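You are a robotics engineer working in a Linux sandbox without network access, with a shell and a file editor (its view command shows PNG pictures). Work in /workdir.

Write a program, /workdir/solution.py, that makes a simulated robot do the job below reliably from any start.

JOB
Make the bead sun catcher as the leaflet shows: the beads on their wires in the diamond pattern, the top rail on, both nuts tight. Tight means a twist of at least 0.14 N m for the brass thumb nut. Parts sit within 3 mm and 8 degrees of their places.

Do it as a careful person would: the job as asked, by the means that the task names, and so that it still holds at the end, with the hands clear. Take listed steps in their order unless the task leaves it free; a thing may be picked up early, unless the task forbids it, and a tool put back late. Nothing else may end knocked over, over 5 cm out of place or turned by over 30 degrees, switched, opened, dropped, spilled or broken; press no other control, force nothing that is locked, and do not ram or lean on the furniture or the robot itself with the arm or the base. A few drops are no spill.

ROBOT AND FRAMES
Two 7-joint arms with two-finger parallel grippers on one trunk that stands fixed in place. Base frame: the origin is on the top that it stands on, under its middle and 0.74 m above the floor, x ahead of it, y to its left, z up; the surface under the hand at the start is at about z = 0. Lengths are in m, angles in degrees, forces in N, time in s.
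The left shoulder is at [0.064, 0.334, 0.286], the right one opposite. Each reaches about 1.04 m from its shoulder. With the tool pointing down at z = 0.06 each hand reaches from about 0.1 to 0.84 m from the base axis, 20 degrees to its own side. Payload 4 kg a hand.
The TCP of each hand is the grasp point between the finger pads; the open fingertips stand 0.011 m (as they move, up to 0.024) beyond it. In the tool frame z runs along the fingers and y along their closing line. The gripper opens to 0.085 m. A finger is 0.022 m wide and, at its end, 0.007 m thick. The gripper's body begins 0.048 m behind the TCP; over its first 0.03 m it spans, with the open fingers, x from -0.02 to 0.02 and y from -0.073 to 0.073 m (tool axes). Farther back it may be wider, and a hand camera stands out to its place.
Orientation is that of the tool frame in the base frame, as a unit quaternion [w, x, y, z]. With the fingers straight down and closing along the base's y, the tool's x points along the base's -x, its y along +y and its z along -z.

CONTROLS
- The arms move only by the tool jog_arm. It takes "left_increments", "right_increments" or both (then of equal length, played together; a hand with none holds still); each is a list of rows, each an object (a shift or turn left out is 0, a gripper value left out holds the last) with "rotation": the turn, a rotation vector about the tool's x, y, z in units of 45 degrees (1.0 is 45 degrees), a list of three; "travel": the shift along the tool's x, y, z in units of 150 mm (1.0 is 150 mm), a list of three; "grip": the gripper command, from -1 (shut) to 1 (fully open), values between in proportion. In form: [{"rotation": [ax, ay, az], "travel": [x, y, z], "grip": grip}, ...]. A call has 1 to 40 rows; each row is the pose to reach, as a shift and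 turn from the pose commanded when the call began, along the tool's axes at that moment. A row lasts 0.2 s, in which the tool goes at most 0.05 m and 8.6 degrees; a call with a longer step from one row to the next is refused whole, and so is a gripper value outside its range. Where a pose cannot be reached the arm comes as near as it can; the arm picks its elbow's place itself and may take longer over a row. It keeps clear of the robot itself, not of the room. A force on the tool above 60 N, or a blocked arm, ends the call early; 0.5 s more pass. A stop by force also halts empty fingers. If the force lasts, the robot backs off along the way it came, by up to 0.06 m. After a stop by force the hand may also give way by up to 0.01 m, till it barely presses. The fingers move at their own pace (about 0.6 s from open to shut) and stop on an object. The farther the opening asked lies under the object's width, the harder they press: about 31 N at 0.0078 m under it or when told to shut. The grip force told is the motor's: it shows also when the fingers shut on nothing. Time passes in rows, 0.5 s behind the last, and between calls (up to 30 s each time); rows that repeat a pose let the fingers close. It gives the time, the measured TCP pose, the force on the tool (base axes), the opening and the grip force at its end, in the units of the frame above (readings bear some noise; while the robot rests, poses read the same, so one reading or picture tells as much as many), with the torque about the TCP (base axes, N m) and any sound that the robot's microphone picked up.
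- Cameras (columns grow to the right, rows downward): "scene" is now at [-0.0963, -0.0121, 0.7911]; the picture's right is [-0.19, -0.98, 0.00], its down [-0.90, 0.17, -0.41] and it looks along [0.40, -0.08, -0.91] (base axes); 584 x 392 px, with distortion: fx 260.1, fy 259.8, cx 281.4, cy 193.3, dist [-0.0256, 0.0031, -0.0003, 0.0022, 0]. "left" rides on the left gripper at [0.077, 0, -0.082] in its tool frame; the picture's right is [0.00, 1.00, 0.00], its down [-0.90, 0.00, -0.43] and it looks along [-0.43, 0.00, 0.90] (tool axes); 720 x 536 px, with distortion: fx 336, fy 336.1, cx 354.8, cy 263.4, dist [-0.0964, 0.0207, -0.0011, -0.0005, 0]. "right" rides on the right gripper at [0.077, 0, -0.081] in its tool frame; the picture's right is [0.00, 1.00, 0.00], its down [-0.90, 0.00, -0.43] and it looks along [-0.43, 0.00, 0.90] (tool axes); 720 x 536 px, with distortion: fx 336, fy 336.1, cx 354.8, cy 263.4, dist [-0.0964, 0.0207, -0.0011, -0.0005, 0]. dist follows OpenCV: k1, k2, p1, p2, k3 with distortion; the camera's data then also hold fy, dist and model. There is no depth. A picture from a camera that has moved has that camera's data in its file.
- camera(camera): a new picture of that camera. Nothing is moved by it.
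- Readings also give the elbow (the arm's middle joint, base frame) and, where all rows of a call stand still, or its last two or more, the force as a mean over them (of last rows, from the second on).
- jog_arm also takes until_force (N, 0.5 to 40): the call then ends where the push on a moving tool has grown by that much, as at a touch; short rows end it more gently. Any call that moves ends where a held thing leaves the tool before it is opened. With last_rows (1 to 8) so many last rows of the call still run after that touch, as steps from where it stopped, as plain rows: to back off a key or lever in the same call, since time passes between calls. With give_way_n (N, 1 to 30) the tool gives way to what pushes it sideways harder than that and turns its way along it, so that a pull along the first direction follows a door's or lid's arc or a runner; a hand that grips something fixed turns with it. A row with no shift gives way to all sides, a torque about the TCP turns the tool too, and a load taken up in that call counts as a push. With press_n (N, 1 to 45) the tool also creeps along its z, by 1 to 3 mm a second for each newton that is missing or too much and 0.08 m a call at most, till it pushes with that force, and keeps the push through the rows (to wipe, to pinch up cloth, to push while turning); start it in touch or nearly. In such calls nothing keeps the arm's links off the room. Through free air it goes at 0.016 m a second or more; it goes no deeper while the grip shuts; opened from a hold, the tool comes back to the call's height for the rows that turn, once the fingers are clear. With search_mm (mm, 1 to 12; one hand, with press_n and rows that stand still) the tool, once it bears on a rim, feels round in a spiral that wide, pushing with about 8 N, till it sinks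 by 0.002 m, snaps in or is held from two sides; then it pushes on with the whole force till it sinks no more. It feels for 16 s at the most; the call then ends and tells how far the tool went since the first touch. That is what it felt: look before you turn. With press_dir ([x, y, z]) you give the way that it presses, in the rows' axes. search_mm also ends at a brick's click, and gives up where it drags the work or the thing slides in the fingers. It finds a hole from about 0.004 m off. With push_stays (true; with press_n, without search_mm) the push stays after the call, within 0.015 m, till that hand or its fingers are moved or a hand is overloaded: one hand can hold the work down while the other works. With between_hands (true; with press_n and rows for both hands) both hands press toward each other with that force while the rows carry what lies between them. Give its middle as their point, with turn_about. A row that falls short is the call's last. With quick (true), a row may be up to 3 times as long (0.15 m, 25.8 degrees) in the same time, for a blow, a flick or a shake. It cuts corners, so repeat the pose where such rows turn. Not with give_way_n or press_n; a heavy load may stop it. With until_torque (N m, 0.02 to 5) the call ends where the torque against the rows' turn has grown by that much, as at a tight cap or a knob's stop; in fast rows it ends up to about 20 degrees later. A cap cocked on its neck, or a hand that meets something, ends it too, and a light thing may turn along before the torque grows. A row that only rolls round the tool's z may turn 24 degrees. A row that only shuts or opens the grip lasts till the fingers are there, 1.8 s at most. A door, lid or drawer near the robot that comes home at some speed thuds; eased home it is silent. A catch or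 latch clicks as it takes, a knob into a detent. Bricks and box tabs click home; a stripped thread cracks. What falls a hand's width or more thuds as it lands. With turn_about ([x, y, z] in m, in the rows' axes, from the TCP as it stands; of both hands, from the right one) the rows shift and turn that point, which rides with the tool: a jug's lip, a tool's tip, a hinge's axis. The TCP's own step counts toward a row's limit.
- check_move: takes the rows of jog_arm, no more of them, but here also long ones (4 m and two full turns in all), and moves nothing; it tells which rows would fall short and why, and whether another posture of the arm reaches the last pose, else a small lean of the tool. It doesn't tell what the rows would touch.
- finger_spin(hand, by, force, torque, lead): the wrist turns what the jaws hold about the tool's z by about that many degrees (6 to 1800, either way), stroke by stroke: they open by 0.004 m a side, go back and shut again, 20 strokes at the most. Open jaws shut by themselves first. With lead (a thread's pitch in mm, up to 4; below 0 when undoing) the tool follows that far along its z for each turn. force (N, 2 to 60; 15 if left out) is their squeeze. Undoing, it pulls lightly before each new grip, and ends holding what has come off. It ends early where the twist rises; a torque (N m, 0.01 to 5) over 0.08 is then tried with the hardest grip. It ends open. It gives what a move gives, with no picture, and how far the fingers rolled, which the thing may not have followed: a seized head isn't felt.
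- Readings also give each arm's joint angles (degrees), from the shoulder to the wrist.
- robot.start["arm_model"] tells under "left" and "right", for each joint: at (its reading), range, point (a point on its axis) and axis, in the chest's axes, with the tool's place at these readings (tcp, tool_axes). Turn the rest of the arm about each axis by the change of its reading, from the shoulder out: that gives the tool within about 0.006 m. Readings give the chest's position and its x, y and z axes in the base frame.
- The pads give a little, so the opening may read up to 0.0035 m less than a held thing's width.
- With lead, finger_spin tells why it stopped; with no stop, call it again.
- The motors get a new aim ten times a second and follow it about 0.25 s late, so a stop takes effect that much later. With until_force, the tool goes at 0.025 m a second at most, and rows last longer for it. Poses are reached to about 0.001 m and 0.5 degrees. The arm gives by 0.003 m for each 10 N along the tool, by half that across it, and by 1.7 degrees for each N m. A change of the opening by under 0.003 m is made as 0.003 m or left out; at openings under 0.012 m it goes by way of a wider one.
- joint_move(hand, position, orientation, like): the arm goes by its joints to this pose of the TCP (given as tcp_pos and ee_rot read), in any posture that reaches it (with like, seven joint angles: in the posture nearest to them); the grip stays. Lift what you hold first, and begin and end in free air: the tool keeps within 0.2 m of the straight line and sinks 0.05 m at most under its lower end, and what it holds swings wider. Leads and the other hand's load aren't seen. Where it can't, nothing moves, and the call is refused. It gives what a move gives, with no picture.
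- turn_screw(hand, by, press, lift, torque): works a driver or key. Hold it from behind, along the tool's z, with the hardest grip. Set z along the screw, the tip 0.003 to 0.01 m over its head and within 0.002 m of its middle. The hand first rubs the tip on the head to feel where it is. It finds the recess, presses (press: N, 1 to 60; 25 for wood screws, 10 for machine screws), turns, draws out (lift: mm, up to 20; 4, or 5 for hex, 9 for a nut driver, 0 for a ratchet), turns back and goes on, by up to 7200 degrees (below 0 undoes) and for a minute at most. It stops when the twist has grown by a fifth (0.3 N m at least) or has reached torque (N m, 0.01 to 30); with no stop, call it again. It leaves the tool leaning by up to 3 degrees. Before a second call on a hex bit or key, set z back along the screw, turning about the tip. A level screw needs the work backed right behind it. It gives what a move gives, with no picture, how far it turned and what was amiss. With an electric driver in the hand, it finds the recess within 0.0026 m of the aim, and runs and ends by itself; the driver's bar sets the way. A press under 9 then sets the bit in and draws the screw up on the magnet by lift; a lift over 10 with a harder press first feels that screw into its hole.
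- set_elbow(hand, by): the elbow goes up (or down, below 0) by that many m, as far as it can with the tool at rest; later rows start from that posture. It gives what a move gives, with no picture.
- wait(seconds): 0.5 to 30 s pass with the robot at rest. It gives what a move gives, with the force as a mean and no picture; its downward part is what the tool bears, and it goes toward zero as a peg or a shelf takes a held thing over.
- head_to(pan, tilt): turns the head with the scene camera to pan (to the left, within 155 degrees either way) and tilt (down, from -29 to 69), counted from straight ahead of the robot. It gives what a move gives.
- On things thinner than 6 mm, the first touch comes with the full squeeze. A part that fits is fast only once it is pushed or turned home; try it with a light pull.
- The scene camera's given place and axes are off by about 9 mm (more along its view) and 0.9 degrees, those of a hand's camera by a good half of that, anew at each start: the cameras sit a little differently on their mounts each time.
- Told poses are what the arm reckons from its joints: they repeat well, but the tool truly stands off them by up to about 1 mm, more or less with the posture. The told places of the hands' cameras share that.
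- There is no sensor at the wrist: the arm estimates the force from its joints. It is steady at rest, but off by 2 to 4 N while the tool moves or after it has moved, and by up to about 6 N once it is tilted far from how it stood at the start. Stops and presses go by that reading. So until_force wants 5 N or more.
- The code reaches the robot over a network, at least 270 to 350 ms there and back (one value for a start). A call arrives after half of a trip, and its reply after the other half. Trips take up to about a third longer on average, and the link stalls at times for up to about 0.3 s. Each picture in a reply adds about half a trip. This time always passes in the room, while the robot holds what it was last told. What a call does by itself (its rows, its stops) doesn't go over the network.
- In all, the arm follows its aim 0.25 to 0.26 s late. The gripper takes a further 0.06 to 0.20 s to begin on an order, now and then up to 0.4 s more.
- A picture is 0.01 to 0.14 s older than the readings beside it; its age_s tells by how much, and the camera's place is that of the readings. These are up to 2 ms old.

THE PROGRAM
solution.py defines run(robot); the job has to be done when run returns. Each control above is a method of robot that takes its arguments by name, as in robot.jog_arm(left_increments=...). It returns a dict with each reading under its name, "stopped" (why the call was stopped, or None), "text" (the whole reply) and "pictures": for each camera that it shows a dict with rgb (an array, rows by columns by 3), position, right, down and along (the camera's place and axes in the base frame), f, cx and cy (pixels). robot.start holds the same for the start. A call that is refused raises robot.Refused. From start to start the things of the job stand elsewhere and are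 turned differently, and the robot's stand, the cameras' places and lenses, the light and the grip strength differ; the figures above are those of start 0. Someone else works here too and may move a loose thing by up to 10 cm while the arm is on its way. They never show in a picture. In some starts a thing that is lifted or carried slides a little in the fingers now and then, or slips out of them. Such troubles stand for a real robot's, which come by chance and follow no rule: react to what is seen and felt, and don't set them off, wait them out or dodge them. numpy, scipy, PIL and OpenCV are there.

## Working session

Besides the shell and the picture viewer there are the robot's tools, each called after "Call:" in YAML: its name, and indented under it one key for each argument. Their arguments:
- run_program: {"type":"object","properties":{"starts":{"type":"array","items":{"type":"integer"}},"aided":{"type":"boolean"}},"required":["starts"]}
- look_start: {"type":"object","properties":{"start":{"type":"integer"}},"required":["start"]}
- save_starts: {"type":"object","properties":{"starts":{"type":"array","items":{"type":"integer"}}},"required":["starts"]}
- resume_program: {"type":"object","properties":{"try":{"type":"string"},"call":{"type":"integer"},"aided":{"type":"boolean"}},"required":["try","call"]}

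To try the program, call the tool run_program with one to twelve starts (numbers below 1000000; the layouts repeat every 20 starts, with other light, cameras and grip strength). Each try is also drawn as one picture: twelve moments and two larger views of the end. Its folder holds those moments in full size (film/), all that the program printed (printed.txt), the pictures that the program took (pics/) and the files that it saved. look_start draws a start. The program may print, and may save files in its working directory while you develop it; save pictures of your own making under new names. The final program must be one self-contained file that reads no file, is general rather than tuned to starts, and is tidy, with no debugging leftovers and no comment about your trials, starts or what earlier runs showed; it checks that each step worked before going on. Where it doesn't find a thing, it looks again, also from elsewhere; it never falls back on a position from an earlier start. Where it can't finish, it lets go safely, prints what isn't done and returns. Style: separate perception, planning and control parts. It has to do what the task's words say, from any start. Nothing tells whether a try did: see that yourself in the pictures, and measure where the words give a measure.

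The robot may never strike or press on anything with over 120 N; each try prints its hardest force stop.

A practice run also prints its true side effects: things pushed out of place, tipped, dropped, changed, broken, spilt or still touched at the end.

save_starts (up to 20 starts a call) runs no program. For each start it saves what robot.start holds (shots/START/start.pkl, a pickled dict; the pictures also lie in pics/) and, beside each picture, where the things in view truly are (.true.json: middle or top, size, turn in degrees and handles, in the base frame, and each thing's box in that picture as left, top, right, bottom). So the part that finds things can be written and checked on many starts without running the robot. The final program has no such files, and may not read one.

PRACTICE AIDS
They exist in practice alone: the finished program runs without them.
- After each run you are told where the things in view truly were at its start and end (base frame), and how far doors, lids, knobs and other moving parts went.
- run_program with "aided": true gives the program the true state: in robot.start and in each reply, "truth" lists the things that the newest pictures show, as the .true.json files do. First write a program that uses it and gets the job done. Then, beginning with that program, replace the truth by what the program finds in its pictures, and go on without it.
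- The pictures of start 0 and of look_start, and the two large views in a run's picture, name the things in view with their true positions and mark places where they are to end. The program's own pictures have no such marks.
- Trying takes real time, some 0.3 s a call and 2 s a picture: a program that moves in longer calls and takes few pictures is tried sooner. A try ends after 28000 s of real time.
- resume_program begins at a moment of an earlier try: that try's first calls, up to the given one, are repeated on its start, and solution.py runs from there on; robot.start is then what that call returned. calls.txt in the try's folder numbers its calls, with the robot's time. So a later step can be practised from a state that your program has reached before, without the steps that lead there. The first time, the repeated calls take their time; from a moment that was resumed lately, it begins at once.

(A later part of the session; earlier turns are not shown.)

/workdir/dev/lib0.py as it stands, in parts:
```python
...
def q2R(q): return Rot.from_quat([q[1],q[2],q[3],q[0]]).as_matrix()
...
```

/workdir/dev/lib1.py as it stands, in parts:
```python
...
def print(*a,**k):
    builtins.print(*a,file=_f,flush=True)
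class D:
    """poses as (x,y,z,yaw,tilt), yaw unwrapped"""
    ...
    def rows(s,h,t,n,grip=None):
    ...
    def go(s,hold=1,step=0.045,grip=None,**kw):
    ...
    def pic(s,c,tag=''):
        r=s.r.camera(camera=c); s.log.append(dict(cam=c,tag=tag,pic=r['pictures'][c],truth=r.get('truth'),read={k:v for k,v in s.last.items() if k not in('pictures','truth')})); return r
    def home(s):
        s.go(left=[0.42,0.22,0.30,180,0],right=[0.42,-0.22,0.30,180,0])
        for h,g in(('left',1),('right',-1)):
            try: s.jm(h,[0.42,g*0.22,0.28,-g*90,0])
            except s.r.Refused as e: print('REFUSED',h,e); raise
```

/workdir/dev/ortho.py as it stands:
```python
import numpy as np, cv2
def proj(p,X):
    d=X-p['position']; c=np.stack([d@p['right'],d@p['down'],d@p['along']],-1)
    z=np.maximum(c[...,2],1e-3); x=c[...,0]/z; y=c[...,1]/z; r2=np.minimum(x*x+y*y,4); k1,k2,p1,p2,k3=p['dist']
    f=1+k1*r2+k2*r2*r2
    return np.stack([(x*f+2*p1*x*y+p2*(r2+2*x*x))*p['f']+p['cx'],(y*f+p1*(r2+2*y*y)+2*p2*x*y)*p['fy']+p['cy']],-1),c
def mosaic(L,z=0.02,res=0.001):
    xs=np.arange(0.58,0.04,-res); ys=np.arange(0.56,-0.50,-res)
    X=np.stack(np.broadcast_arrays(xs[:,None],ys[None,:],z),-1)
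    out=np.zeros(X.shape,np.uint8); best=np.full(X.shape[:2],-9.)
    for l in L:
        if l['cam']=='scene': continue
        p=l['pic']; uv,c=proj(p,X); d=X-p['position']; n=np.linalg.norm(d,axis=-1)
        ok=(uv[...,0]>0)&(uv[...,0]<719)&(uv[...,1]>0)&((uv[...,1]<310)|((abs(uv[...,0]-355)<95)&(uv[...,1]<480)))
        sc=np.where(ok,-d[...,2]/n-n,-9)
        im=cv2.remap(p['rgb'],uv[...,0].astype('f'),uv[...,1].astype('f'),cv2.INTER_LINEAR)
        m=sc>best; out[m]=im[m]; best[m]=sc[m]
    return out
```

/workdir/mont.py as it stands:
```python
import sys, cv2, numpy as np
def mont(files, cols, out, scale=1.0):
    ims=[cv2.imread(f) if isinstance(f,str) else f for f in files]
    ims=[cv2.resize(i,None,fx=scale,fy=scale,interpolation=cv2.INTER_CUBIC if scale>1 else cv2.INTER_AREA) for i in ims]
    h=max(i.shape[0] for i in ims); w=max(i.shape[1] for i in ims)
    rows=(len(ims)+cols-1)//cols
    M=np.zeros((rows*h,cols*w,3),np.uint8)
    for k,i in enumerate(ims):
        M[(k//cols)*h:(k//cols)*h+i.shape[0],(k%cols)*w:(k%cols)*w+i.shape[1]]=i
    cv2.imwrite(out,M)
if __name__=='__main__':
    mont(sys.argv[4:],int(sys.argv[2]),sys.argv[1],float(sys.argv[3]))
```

View /workdir/v/o1.png

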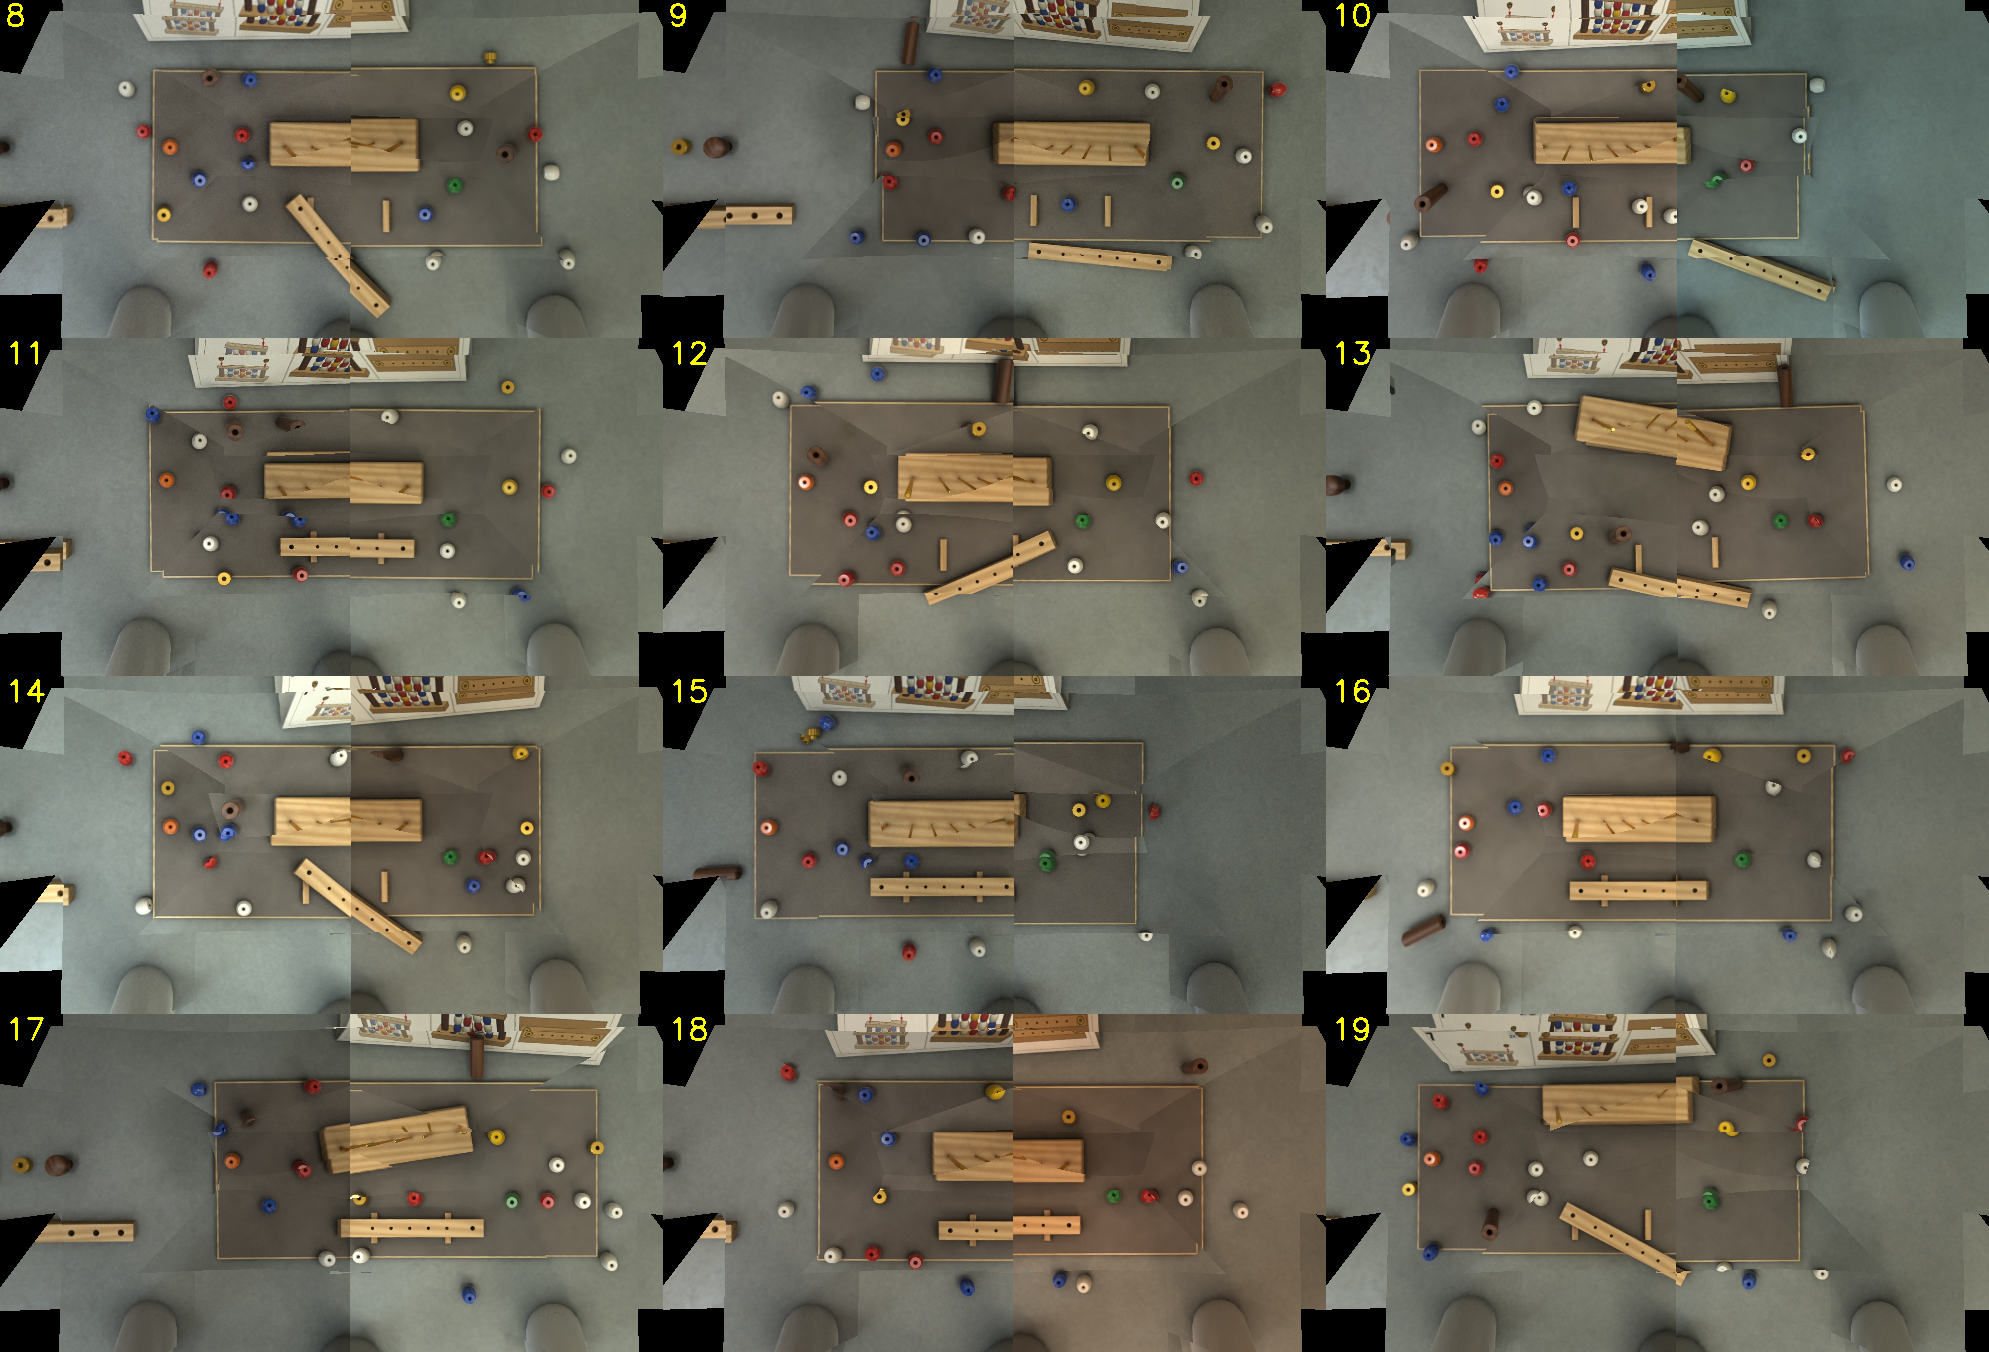

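```bash
cd /workdir
python3 - <<'E'
import sys,pickle; sys.path.insert(0,'dev')
from ortho import *; from mont import mont
np.set_printoptions(precision=2,suppress=True,linewidth=200)
H=np.zeros((500,500)); 
for s in range(20):
    L=pickle.load(open(f'data/s{s}.pkl','rb'))
    y0={0:-.093,1:.057,2:-.043,5:-.093,9:-.093,10:.107,12:.057,15:.107,16:.057,17:-.093,19:.107}.get(s,.007)
    row=[]
    for cam in('left','right'):
        g=1 if cam=='left' else -1
        ms=[];ts=[]
        for l in L:
            if l['cam']!=cam: continue
            p=l['pic']
            def samp(xs,ys,z):
                X=np.stack(np.broadcast_arrays(xs[:,None],ys[None,:],z),-1).reshape(-1,3); uv,c=proj(p,X)
                ok=(uv[:,0]>0)&(uv[:,0]<719)&(uv[:,1]>0)&(uv[:,1]<300)
                return np.median(p['rgb'][uv[ok,1].astype(int),uv[ok,0].astype(int)],0) if ok.sum()>300 else np.full(3,np.nan)
            m=samp(np.arange(.22,.45,.003),y0+g*np.arange(.14,.28,.003),.01); t=samp(np.arange(.15,.5,.003),y0+g*np.arange(.33,.42,.003),0)
            ms.append(m);ts.append(t)
        ms=np.array(ms);ts=np.array(ts); m=np.nanmedian(ms/ms[:,1:2],0)
        row.append(f"matG {ms[:,1]} R/G {m[0]:.2f}±{np.nanstd(ms[:,0]/ms[:,1]):.2f} B/G {m[2]:.2f} t/m {np.nanmedian(ts/ms,0)}")
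        for l in L:
            if l['cam']!=cam or l['tag'] not in 'FC': continue
            im=cv2.GaussianBlur(l['pic']['rgb'][:300].astype('f'),(0,0),1)/m+4
            a=np.log(im[...,0]/im[...,1]); b=np.log(im[...,1]/im[...,2])
            H+=np.histogram2d(-b.ravel(),a.ravel(),500,[[-2.5,1.5],[-1.8,2.2]])[0]
    if s in(0,3,5,10,14,18): print(s,*row,sep='\n  ')
im=cv2.applyColorMap(np.uint8(np.clip(np.log1p(H)*32,0,255)),cv2.COLORMAP_INFERNO); im=cv2.resize(im,None,fx=1.6,fy=1.6)
for v in np.arange(-1.5,2.1,.5):
    x=int((v+1.8)*200); cv2.line(im,(x,0),(x,800),(90,90,90)); cv2.putText(im,str(v),(x,795),0,.5,(255,255,255))
for v in np.arange(-1,2.5,.5):
    y=int((2.5-v)*200); cv2.line(im,(0,y),(800,y),(90,90,90)); cv2.putText(im,str(v),(0,y),0,.5,(255,255,255))
cv2.imwrite('v/a.png',im)
E
```

```text
0
  matG [nan 95. 85. 88. 87.] R/G 1.09±0.00 B/G 0.83 t/m [1.27 1.39 1.49]
  matG [83. 89. 96. nan 96.] R/G 1.09±0.00 B/G 0.83 t/m [1.17 1.29 1.33]
3
  matG [79. 89. 87. 90. 88.] R/G 1.05±0.00 B/G 0.90 t/m [1.36 1.51 1.62]
  matG [104. 106.  96.  97.  95.] R/G 1.06±0.00 B/G 0.87 t/m [1.25 1.36 1.39]
5
  matG [nan 70. 77. 70. 70.] R/G 1.10±0.01 B/G 0.83 t/m [1.34 1.49 1.62]
  matG [76. 82. 74. nan 76.] R/G 1.16±0.00 B/G 0.82 t/m [1.18 1.31 1.34]
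10
  matG [ 86. 103.  94.  nan  91.] R/G 1.08±0.00 B/G 0.89 t/m [1.26 1.41 1.51]
  matG [nan 80. 95. 84. 89.] R/G 0.94±0.00 B/G 0.90 t/m [1.12 1.26 1.34]
14
  matG [ 96. 113. 123. 108. 104.] R/G 1.04±0.00 B/G 0.90 t/m [1.36 1.53 1.61]
  matG [80. 87. 76. 78. 77.] R/G 1.10±0.01 B/G 0.84 t/m [1.33 1.46 1.51]
18
  matG [74. 74. 84. 89. 78.] R/G 1.12±0.00 B/G 0.88 t/m [1.38 1.54 1.64]
  matG [71. 80. 65. 72. 76.] R/G 1.25±0.01 B/G 0.79 t/m [1.26 1.37 1.43]
```

View /workdir/v/a.png

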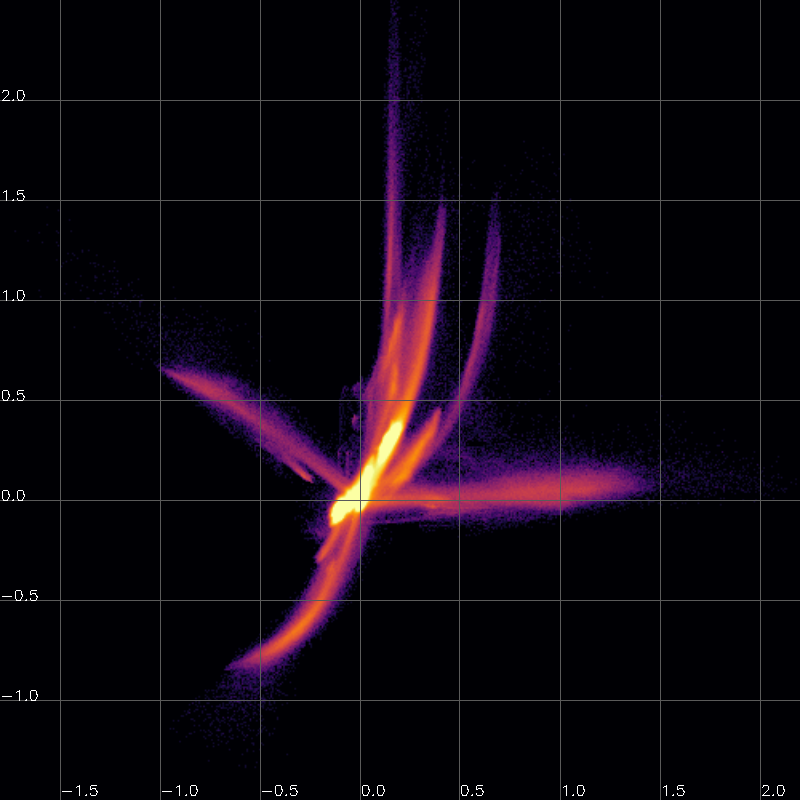

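```bash
cd /workdir; python3 - <<'E'
import sys,pickle; sys.path.insert(0,'dev')
from lib0 import *
np.set_printoptions(precision=4,suppress=True,linewidth=200)
for s in (0,1,2,10,18):
    L=pickle.load(open(f'data/s{s}.pkl','rb'))
    for cam in('left','right'):
        o=[]
        for l in L:
            if l['cam']!=cam: continue
            p=l['pic']; R=q2R(l['read'][cam+'_ee_rot']); t=np.array(l['read'][cam+'_tcp_pos'])
            o.append(np.r_[R.T@(p['position']-t),Rot.from_matrix(R.T@np.c_[p['right'],p['down'],p['along']]).as_euler('YXZ',degrees=True)])
        print(s,cam,np.mean(o,0),np.std(o,0),p['f'],p['cx'],p['cy'])
E
cat > solution.py <<'E'
import sys; sys.path.insert(0,'/workdir/dev')
from lib1 import *
from lib1 import print
def run(robot):
    d=D(robot); d.home()
    # right hand is photographed by the left
    d.go(left=[0.36,0.10,0.24,-90,0],right=[0.36,-0.16,0.22,0,0])
    d.go(left=[0.34,0.16,0.22,-180,0],right=[0.36,-0.16,0.22,0,0])
    d.go(left=[0.34,0.22,0.22,-90,0])
    d.go(left=[0.36,0.12,0.22,-90,62],right=[0.36,-0.10,0.16,0,0]); d.pic('left')
    d.go(left=[0.36,0.22,0.25,-90,0])
    d.go(left=[0.36,0.22,0.25,40,0])
    d.go(left=[0.36,0.10,0.27,60,-50]); d.pic('left')
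    d.go(right=[0.40,-0.10,0.16,-30,0]); d.pic('left')
    d.go(right=[0.40,-0.10,0.16,60,0],grip=-0.43); d.pic('left')
    d.go(right=[0.40,-0.10,0.16,150,0]); d.pic('left')
    d.go(right=[0.40,-0.25,0.2,90,0])
    d.go(left=[0.30,0.10,0.22,20,-45]); d.pic('left')
    d.go(left=[0.30,0.20,0.22,-20,-45]); d.pic('left')
    for g in (0,-0.2,-0.3,-0.43,-0.6,-1,-0.43,1):
        d.go(right=[0.40,-0.25,0.2,90,0],grip=g,hold=0)
    # reach tests
    d.go(right=[0.30,-0.30,0.15,90,0])
    for yaw,tilt in((0,0),(0,15),(0,25),(0,35),(0,45),(90,0),(45,30),(60,40),(-45,30),(150,-30)):
        t=np.array([0.136,-0.327,0.027,yaw,tilt]); r=robot.check_move(right_increments=d.rows('right',t,12)); print(t,r['text'])
    for t in ([0.088,-0.012,0.026,90,0],[0.088,-0.07,0.026,90,0],[0.088,-0.012,0.026,90,20],[0.088,-0.012,0.026,0,0],[0.093,0.196,0.026,90,0],[0.137,0.30,0.026,90,0],[0.14,-0.2,0.026,90,0],[0.14,-0.2,0.026,90,-20],[0.14,-0.2,0.026,45,20]):
        t=np.array(t); r=robot.check_move(right_increments=d.rows('right',t,12)); print(t,r['text'])
    d.go(left=[0.35,0.35,0.22,-90,0])
    for t in ([0.136,-0.327,0.027,0,0],[0.136,-0.327,0.027,-90,0],[0.136,-0.327,0.027,-45,0],[0.093,0.196,0.026,-90,0],[0.093,0.196,0.026,-90,25]):
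        t=np.array(t); r=robot.check_move(left_increments=d.rows('left',t,16)); print(t,r['text'])
    pickle.dump(d.log,open('log.pkl','wb'))
E
sed -i 's/    d.go(left=\[0.36,0.10,0.24,-90,0\].*//; s/    d.go(left=\[0.34,0.16,0.22,-180,0\].*//; s/    d.go(left=\[0.34,0.22,0.22,-90,0\])//; s/    d.go(left=\[0.36,0.12,0.22,-90,62\].*/    d.go(right=[0.40,-0.10,0.16,0,0])/; s/    d.go(left=\[0.36,0.22,0.25,-90,0\])//' solution.py; sed -i 's/d.go(left=\[0.36,0.10,0.27,60,-50\])/d.go(left=[0.40,0.14,0.24,75,-40])/' solution.py
```

```text
0 left [  0.0771   0.0002  -0.0816 -25.5491  -0.0209  90.0527] [0.0004 0.0005 0.0002 0.0543 0.0371 0.0425] 336.0 354.8 263.4
0 right [  0.0764   0.0002  -0.082  -25.489    0.0414  90.0195] [0.0003 0.0009 0.0002 0.0263 0.0767 0.0551] 336.0 354.8 263.4
1 left [  0.077   -0.0004  -0.0817 -25.4445  -0.0029  89.9768] [0.0006 0.0005 0.0002 0.0481 0.0707 0.0701] 336.0 354.8 263.4
1 right [  0.0776   0.0002  -0.0822 -25.5012  -0.0323  89.9764] [0.0009 0.0011 0.0003 0.0321 0.0502 0.0302] 336.0 354.8 263.4
2 left [  0.0766  -0.      -0.0818 -25.5151   0.0244  90.0405] [0.0004 0.0005 0.0001 0.0591 0.0531 0.0573] 336.0 354.8 263.4
2 right [  0.077   -0.0006  -0.0822 -25.4676   0.039   90.079 ] [0.0011 0.0007 0.0003 0.0225 0.042  0.031 ] 336.0 354.8 263.4
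10 left [  0.077    0.0003  -0.0815 -25.4882  -0.0145  90.025 ] [0.0005 0.0003 0.0002 0.0833 0.0415 0.0524] 336.0 354.8 263.4
10 right [  0.0765   0.0003  -0.082  -25.4548   0.0174  89.9587] [0.0005 0.0007 0.0001 0.0903 0.0279 0.0502] 336.0 354.8 263.4
18 left [  0.0768  -0.      -0.0817 -25.469    0.0321  90.08  ] [0.0004 0.0005 0.0001 0.0334 0.0178 0.046 ] 336.0 354.8 263.4
18 right [  0.0771  -0.0004  -0.082  -25.4957   0.0614  90.082 ] [0.0009 0.0007 0.0001 0.0382 0.0685 0.0315] 336.0 354.8 263.4
```

Call:
run_program:
  starts: [7]
  aided: true

```text
start 7: the program ran to its end; ended at 61 s after 52 calls; force stops 0; side effects: none; picture: runs/007_start7/film.png
truly, at the start (base frame, m): sun catcher base middle [0.35, 0.007, 0.068], turned -90.0 degrees; blue resin bead middle [0.175, -0.288, 0.011], turned 71.0 degrees; white resin bead middle [0.237, 0.123, 0.021], turned 47.0 degrees; red resin bead middle [0.291, -0.326, 0.012], turned -174.0 degrees; white resin bead middle [0.323, 0.244, 0.021], turned 21.0 degrees; blue resin bead middle [0.463, 0.305, 0.021], turned 35.0 degrees; white resin bead middle [0.214, -0.207, 0.021], turned -162.0 degrees; red resin bead middle [0.175, 0.132, 0.011], turned -105.0 degrees; yellow resin bead middle [0.423, 0.052, 0.021], turned -76.0 degrees; red resin bead middle [0.417, 0.275, 0.021], turned -130.0 degrees; white resin bead middle [0.361, -0.234, 0.021], turned 89.0 degrees; blue resin bead middle [0.461, 0.201, 0.021], turned -178.0 degrees; white resin bead middle [0.235, -0.354, 0.011], turned 80.0 degrees; red resin bead middle [0.255, 0.273, 0.021], turned -50.0 degrees; white resin bead middle [0.373, -0.321, 0.011], turned 152.0 degrees; blue resin bead middle [0.178, 0.189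, 0.011], turned 163.0 degrees
truly, at the end (base frame, m): sun catcher base middle [0.35, 0.007, 0.068], turned -90.0 degrees; blue resin bead middle [0.175, -0.288, 0.011], turned 71.0 degrees; white resin bead middle [0.237, 0.123, 0.021], turned 47.0 degrees; red resin bead middle [0.291, -0.326, 0.012], turned -174.0 degrees; white resin bead middle [0.323, 0.244, 0.021], turned 21.0 degrees; blue resin bead middle [0.463, 0.305, 0.021], turned 35.0 degrees; white resin bead middle [0.214, -0.207, 0.021], turned -162.0 degrees; red resin bead middle [0.175, 0.132, 0.011], turned -105.0 degrees; yellow resin bead middle [0.423, 0.052, 0.021], turned -76.0 degrees; red resin bead middle [0.417, 0.275, 0.021], turned -130.0 degrees; white resin bead middle [0.361, -0.234, 0.021], turned 89.0 degrees; blue resin bead middle [0.461, 0.201, 0.021], turned -178.0 degrees; white resin bead middle [0.235, -0.354, 0.011], turned 80.0 degrees; red resin bead middle [0.255, 0.273, 0.021], turned -50.0 degrees; white resin bead middle [0.373, -0.321, 0.011], turned 152.0 degrees; blue resin bead middle [0.178, 0.189, 0.011], turned 163.0 degrees
```

```bash
cd /workdir; cut -c1-260 runs/007*/log.txt | tail -n +8 | sed 's/F \[[^]]*\]//'; python3 mont.py v/a.png 3 0.9 $(ls runs/007*/pics/*_left.png | tail -6)
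```

```text
left [0.36, 0.22, 0.25, 40.0, 0.0] err [-0.5  0.1 -0.3] 0.23 stop None J [4.5, 6.1, -16.8, 111.7, 1.8, 62.4, -62.0]  op 0.0853 0.0 clk 18.7 rt 2.8
left [0.4, 0.14, 0.24, 75.0, -40.0] err [ 0.3  0.2 -0.4] 0.29 stop None J [-12.3, 22.2, -15.8, 108.3, -36.7, 65.3, -57.6]  op 0.0853 0.1 clk 21.0 rt 1.4
right [0.4, -0.1, 0.16, -30.0, 0.0] err [-0.4  0.1  0.3] 0.12 stop None J [28.5, 24.0, -7.5, 106.0, 4.1, 50.2, -68.0]  op 0.0853 0.1 clk 23.2 rt 1.1
right [0.4, -0.1, 0.16, 60.0, 0.0] err [ 0.   0.4 -0.6] 0.34 stop None J [12.9, 27.1, -29.6, 105.4, 16.9, 51.9, 9.8]  op 0.0241 0.1 clk 26.9 rt 1.8
right [0.4, -0.1, 0.16, 150.0, 0.0] err [-0.1 -0.1  0.2] 0.4 stop None J [-2.3, 34.7, -54.3, 105.1, 33.2, 57.4, 84.0]  op 0.0241 0.1 clk 30.5 rt 1.9
right [0.4, -0.25, 0.2, 90.0, 0.0] err [ 0.   0.2 -0.2] 0.23 stop None J [-21.5, 18.6, -43.9, 111.9, 15.7, 55.6, 59.8]  op 0.0241 0.0 clk 33.5 rt 1.5
left [0.3, 0.1, 0.22, 20.0, -45.0] err [ 0.3  0.2 -0.3] 0.07 stop None J [2.6, 36.0, -25.5, 95.7, -17.2, 83.7, -41.0]  op 0.0853 0.1 clk 35.8 rt 2.3
left [0.3, 0.2, 0.22, -20.0, -45.0] err [0.4 0.1 0.4] 0.07 stop None J [5.3, 39.2, -31.3, 91.7, 6.4, 97.8, -20.0]  op 0.0853 0.0 clk 38.2 rt 1.7
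right [0.4, -0.25, 0.2, 90.0, 0.0] err [ 0.1  0.2 -0.2] 0.27 stop None J [-21.5, 18.6, -43.9, 111.9, 15.7, 55.6, 59.9]  op 0.0429 0.1 clk 40.0 rt 1.3
right [0.4, -0.25, 0.2, 90.0, 0.0] err [ 0.1  0.2 -0.2] 0.27 stop None J [-21.5, 18.6, -44.0, 111.9, 15.7, 55.6, 59.9]  op 0.0339 0.0 clk 41.2 rt 0.7
right [0.4, -0.25, 0.2, 90.0, 0.0] err [ 0.1  0.2 -0.2] 0.27 stop None J [-21.5, 18.6, -43.9, 111.9, 15.7, 55.6, 59.9]  op 0.0299 0.0 clk 42.4 rt 0.7
right [0.4, -0.25, 0.2, 90.0, 0.0] err [ 0.1  0.2 -0.2] 0.27 stop None J [-21.5, 18.6, -43.9, 111.9, 15.7, 55.6, 59.9]  op 0.0241 0.0 clk 43.5 rt 0.8
right [0.4, -0.25, 0.2, 90.0, 0.0] err [ 0.1  0.2 -0.2] 0.27 stop None J [-21.5, 18.6, -44.0, 111.9, 15.7, 55.6, 59.9]  op 0.0168 0.2 clk 44.7 rt 1.4
right [0.4, -0.25, 0.2, 90.0, 0.0] err [ 0.1  0.2 -0.2] 0.27 stop None J [-21.5, 18.6, -43.9, 111.9, 15.7, 55.6, 59.9]  op 0.0 18.2 clk 46.1 rt 0.8
right [0.4, -0.25, 0.2, 90.0, 0.0] err [ 0.1  0.2 -0.2] 0.27 stop None J [-21.5, 18.6, -44.0, 111.9, 15.7, 55.6, 59.9]  op 0.0241 0.0 clk 47.5 rt 0.8
right [0.4, -0.25, 0.2, 90.0, 0.0] err [ 0.1  0.2 -0.3] 0.27 stop None J [-21.5, 18.6, -43.9, 111.9, 15.7, 55.6, 59.9]  op 0.0853 0.1 clk 49.0 rt 0.8
right [0.3, -0.3, 0.15, 90.0, 0.0] err [-0.4  0.   0.3] 0.18 stop None J [-33.2, 9.7, -44.7, 133.9, 11.0, 39.6, 70.3]  op 0.0853 0.0 clk 50.6 rt 1.6
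[ 0.136 -0.327  0.027  0.     0.   ] right hand would fall short: row 4, 5, 6, 7, 8, 9, 10, 11, 12 (row 4: joint 4 at its end (1 is at the shoulder); short by 0.008 m and 3.0 degrees; no clear posture reaches the last pose from here)
[ 0.136 -0.327  0.027  0.    15.   ] right hand would fall short: row 4, 5, 6, 7, 8, 9, 10, 11, 12 (row 4: joint 4 at its end (1 is at the shoulder); short by 0.017 m and 7.0 degrees; no clear posture reaches the last pose from here)
[ 0.136 -0.327  0.027  0.    25.   ] right hand would fall short: row 4, 5, 6, 7, 8, 9, 10, 11, 12 (row 4: joint 4 at its end (1 is at the shoulder); short by 0.019 m and 8.0 degrees; no clear posture reaches the last pose from here)
[ 1.36e-01 -3.27e-01  2.70e-02  0.00e+00  3.50e+01] right hand would fall short: row 3, 4, 5, 6, 7, 8, 9, 10, 11, 12 (row 3: joint 4 at its end (1 is at the shoulder); short by 0.005 m and 2.0 degrees; no clear posture reaches the last pose from here)
[ 1.36e-01 -3.27e-01  2.70e-02  0.00e+00  4.50e+01] right hand would fall short: row 3, 4, 5, 6, 7, 8, 9, 10, 11, 12 (row 3: joint 4 at its end (1 is at the shoulder); short by 0.007 m and 3.0 degrees; no clear posture reaches the last pose from here)
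[ 1.36e-01 -3.27e-01  2.70e-02  9.00e+01  0.00e+00] right hand would fall short: row 4, 5, 6, 7, 8, 9, 10, 11, 12 (row 4: joint 4 at its end (1 is at the shoulder); short by 0.008 m and 0.0 degrees; no clear posture reaches the last pose from here)
[ 1.36e-01 -3.27e-01  2.70e-02  4.50e+01  3.00e+01] right hand would fall short: row 4, 5, 6, 7, 8, 9, 10, 11, 12 (row 4: joint 4 at its end (1 is at the shoulder); short by 0.017 m and 4.0 degrees; no clear posture reaches the last pose from here)
[ 1.36e-01 -3.27e-01  2.70e-02  6.00e+01  4.00e+01] right hand would fall short: row 4, 5, 6, 7, 8, 9, 10, 11, 12 (row 4: joint 4 at its end (1 is at the shoulder); short by 0.015 m and 4.0 degrees; no clear posture reaches the last pose from here)
[ 1.36e-01 -3.27e-01  2.70e-02 -4.50e+01  3.00e+01] right hand would fall short: row 3, 4, 5, 6, 7, 8, 9, 10, 11, 12 (row 3: joint 4 at its end (1 is at the shoulder); short by 0.007 m and 4.0 degrees; no clear posture reaches the last pose from here)
[ 1.36e-01 -3.27e-01  2.70e-02  1.50e+02 -3.00e+01] right hand would fall short: row 4, 5, 6, 7, 8, 9, 10, 11, 12 (row 4: joint 4 at its end (1 is at the shoulder); short by 0.012 m and 4.0 degrees; no clear posture reaches the last pose from here)
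[ 8.8e-02 -1.2e-02  2.6e-02  9.0e+01  0.0e+00] right hand would fall short: row 12 (row 12: the arm would meet the robot's body; short by 0.028 m and 0.0 degrees; no clear posture reaches the last pose from here)
[ 8.8e-02 -7.0e-02  2.6e-02  9.0e+01  0.0e+00] right hand would fall short: row 6, 7, 8, 9 (row 6: joint 4 at its end (1 is at the shoulder); short by 0.029 m and 0.0 degrees; another posture of the arm reaches the last pose)
[ 8.8e-02 -1.2e-02  2.6e-02  9.0e+01  2.0e+01] right hand would fall short: row 4, 5, 6, 7, 8, 9, 10, 11, 12 (row 4: joint 4 at its end (1 is at the shoulder); short by 0.008 m and 0.0 degrees; no clear posture reaches the last pose from here)
[ 0.088 -0.012  0.026  0.     0.   ] every row is in reach
[9.30e-02 1.96e-01 2.60e-02 9.00e+01 0.00e+00] right hand would fall short: row 12 (row 12: the arm would meet the robot's body; short by 0.012 m and 0.0 degrees; no clear posture reaches the last pose from here; it does with the tool turned by [0.0, 15.0, 0.0
[1.37e-01 3.00e-01 2.60e-02 9.00e+01 0.00e+00] right hand would fall short: row 11, 12 (row 11: the arm would meet the robot's body; short by 0.015 m and 0.0 degrees; no clear posture reaches the last pose from here)
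[ 1.4e-01 -2.0e-01  2.6e-02  9.0e+01  0.0e+00] right hand would fall short: row 5, 6, 7, 8, 9, 10, 11, 12 (row 5: joint 4 at its end (1 is at the shoulder); short by 0.017 m and 0.0 degrees; no clear posture reaches the last pose from here; it does with the to
[ 1.4e-01 -2.0e-01  2.6e-02  9.0e+01 -2.0e+01] right hand would fall short: row 8 (row 8: joint 4 at its end (1 is at the shoulder); short by 0.02 m and 1.0 degrees; another posture of the arm reaches the last pose)
[ 1.4e-01 -2.0e-01  2.6e-02  4.5e+01  2.0e+01] right hand would fall short: row 4, 5, 6, 7, 8, 9, 10, 11, 12 (row 4: joint 4 at its end (1 is at the shoulder); short by 0.013 m and 3.0 degrees; no clear posture reaches the last pose from here)
left [0.35, 0.35, 0.22, -90.0, 0.0] err [0.2 0.  0.4] 0.36 stop None J [-65.4, 13.7, -71.0, 118.6, 15.2, 57.4, 76.6]  op 0.0853 0.1 clk 59.1 rt 1.8
[ 0.136 -0.327  0.027  0.     0.   ] left hand would fall short: row 15, 16 (row 15: the arm would meet the other arm; short by 0.01 m and 1.0 degrees; no clear posture reaches the last pose from here)
[ 1.36e-01 -3.27e-01  2.70e-02 -9.00e+01  0.00e+00] left hand would fall short: row 15, 16 (row 15: the arm would meet the robot's body; short by 0.039 m and 0.0 degrees; no clear posture reaches the last pose from here)
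[ 1.36e-01 -3.27e-01  2.70e-02 -4.50e+01  0.00e+00] left hand would fall short: row 15, 16 (row 15: the arm would meet the robot's body; short by 0.04 m and 2.0 degrees; no clear posture reaches the last pose from here)
[ 9.30e-02  1.96e-01  2.60e-02 -9.00e+01  0.00e+00] left hand would fall short: row 8, 9, 10, 11, 12, 13, 14, 15, 16 (row 8: joint 4 at its end (1 is at the shoulder); short by 0.011 m and 0.0 degrees; no clear posture reaches the last pose from here; it does 
[ 9.30e-02  1.96e-01  2.60e-02 -9.00e+01  2.50e+01] left hand would fall short: row 8, 9, 10, 11, 12, 13, 14, 15, 16 (row 8: joint 4 at its end (1 is at the shoulder); short by 0.023 m and 2.0 degrees; no clear posture reaches the last pose from here)
```

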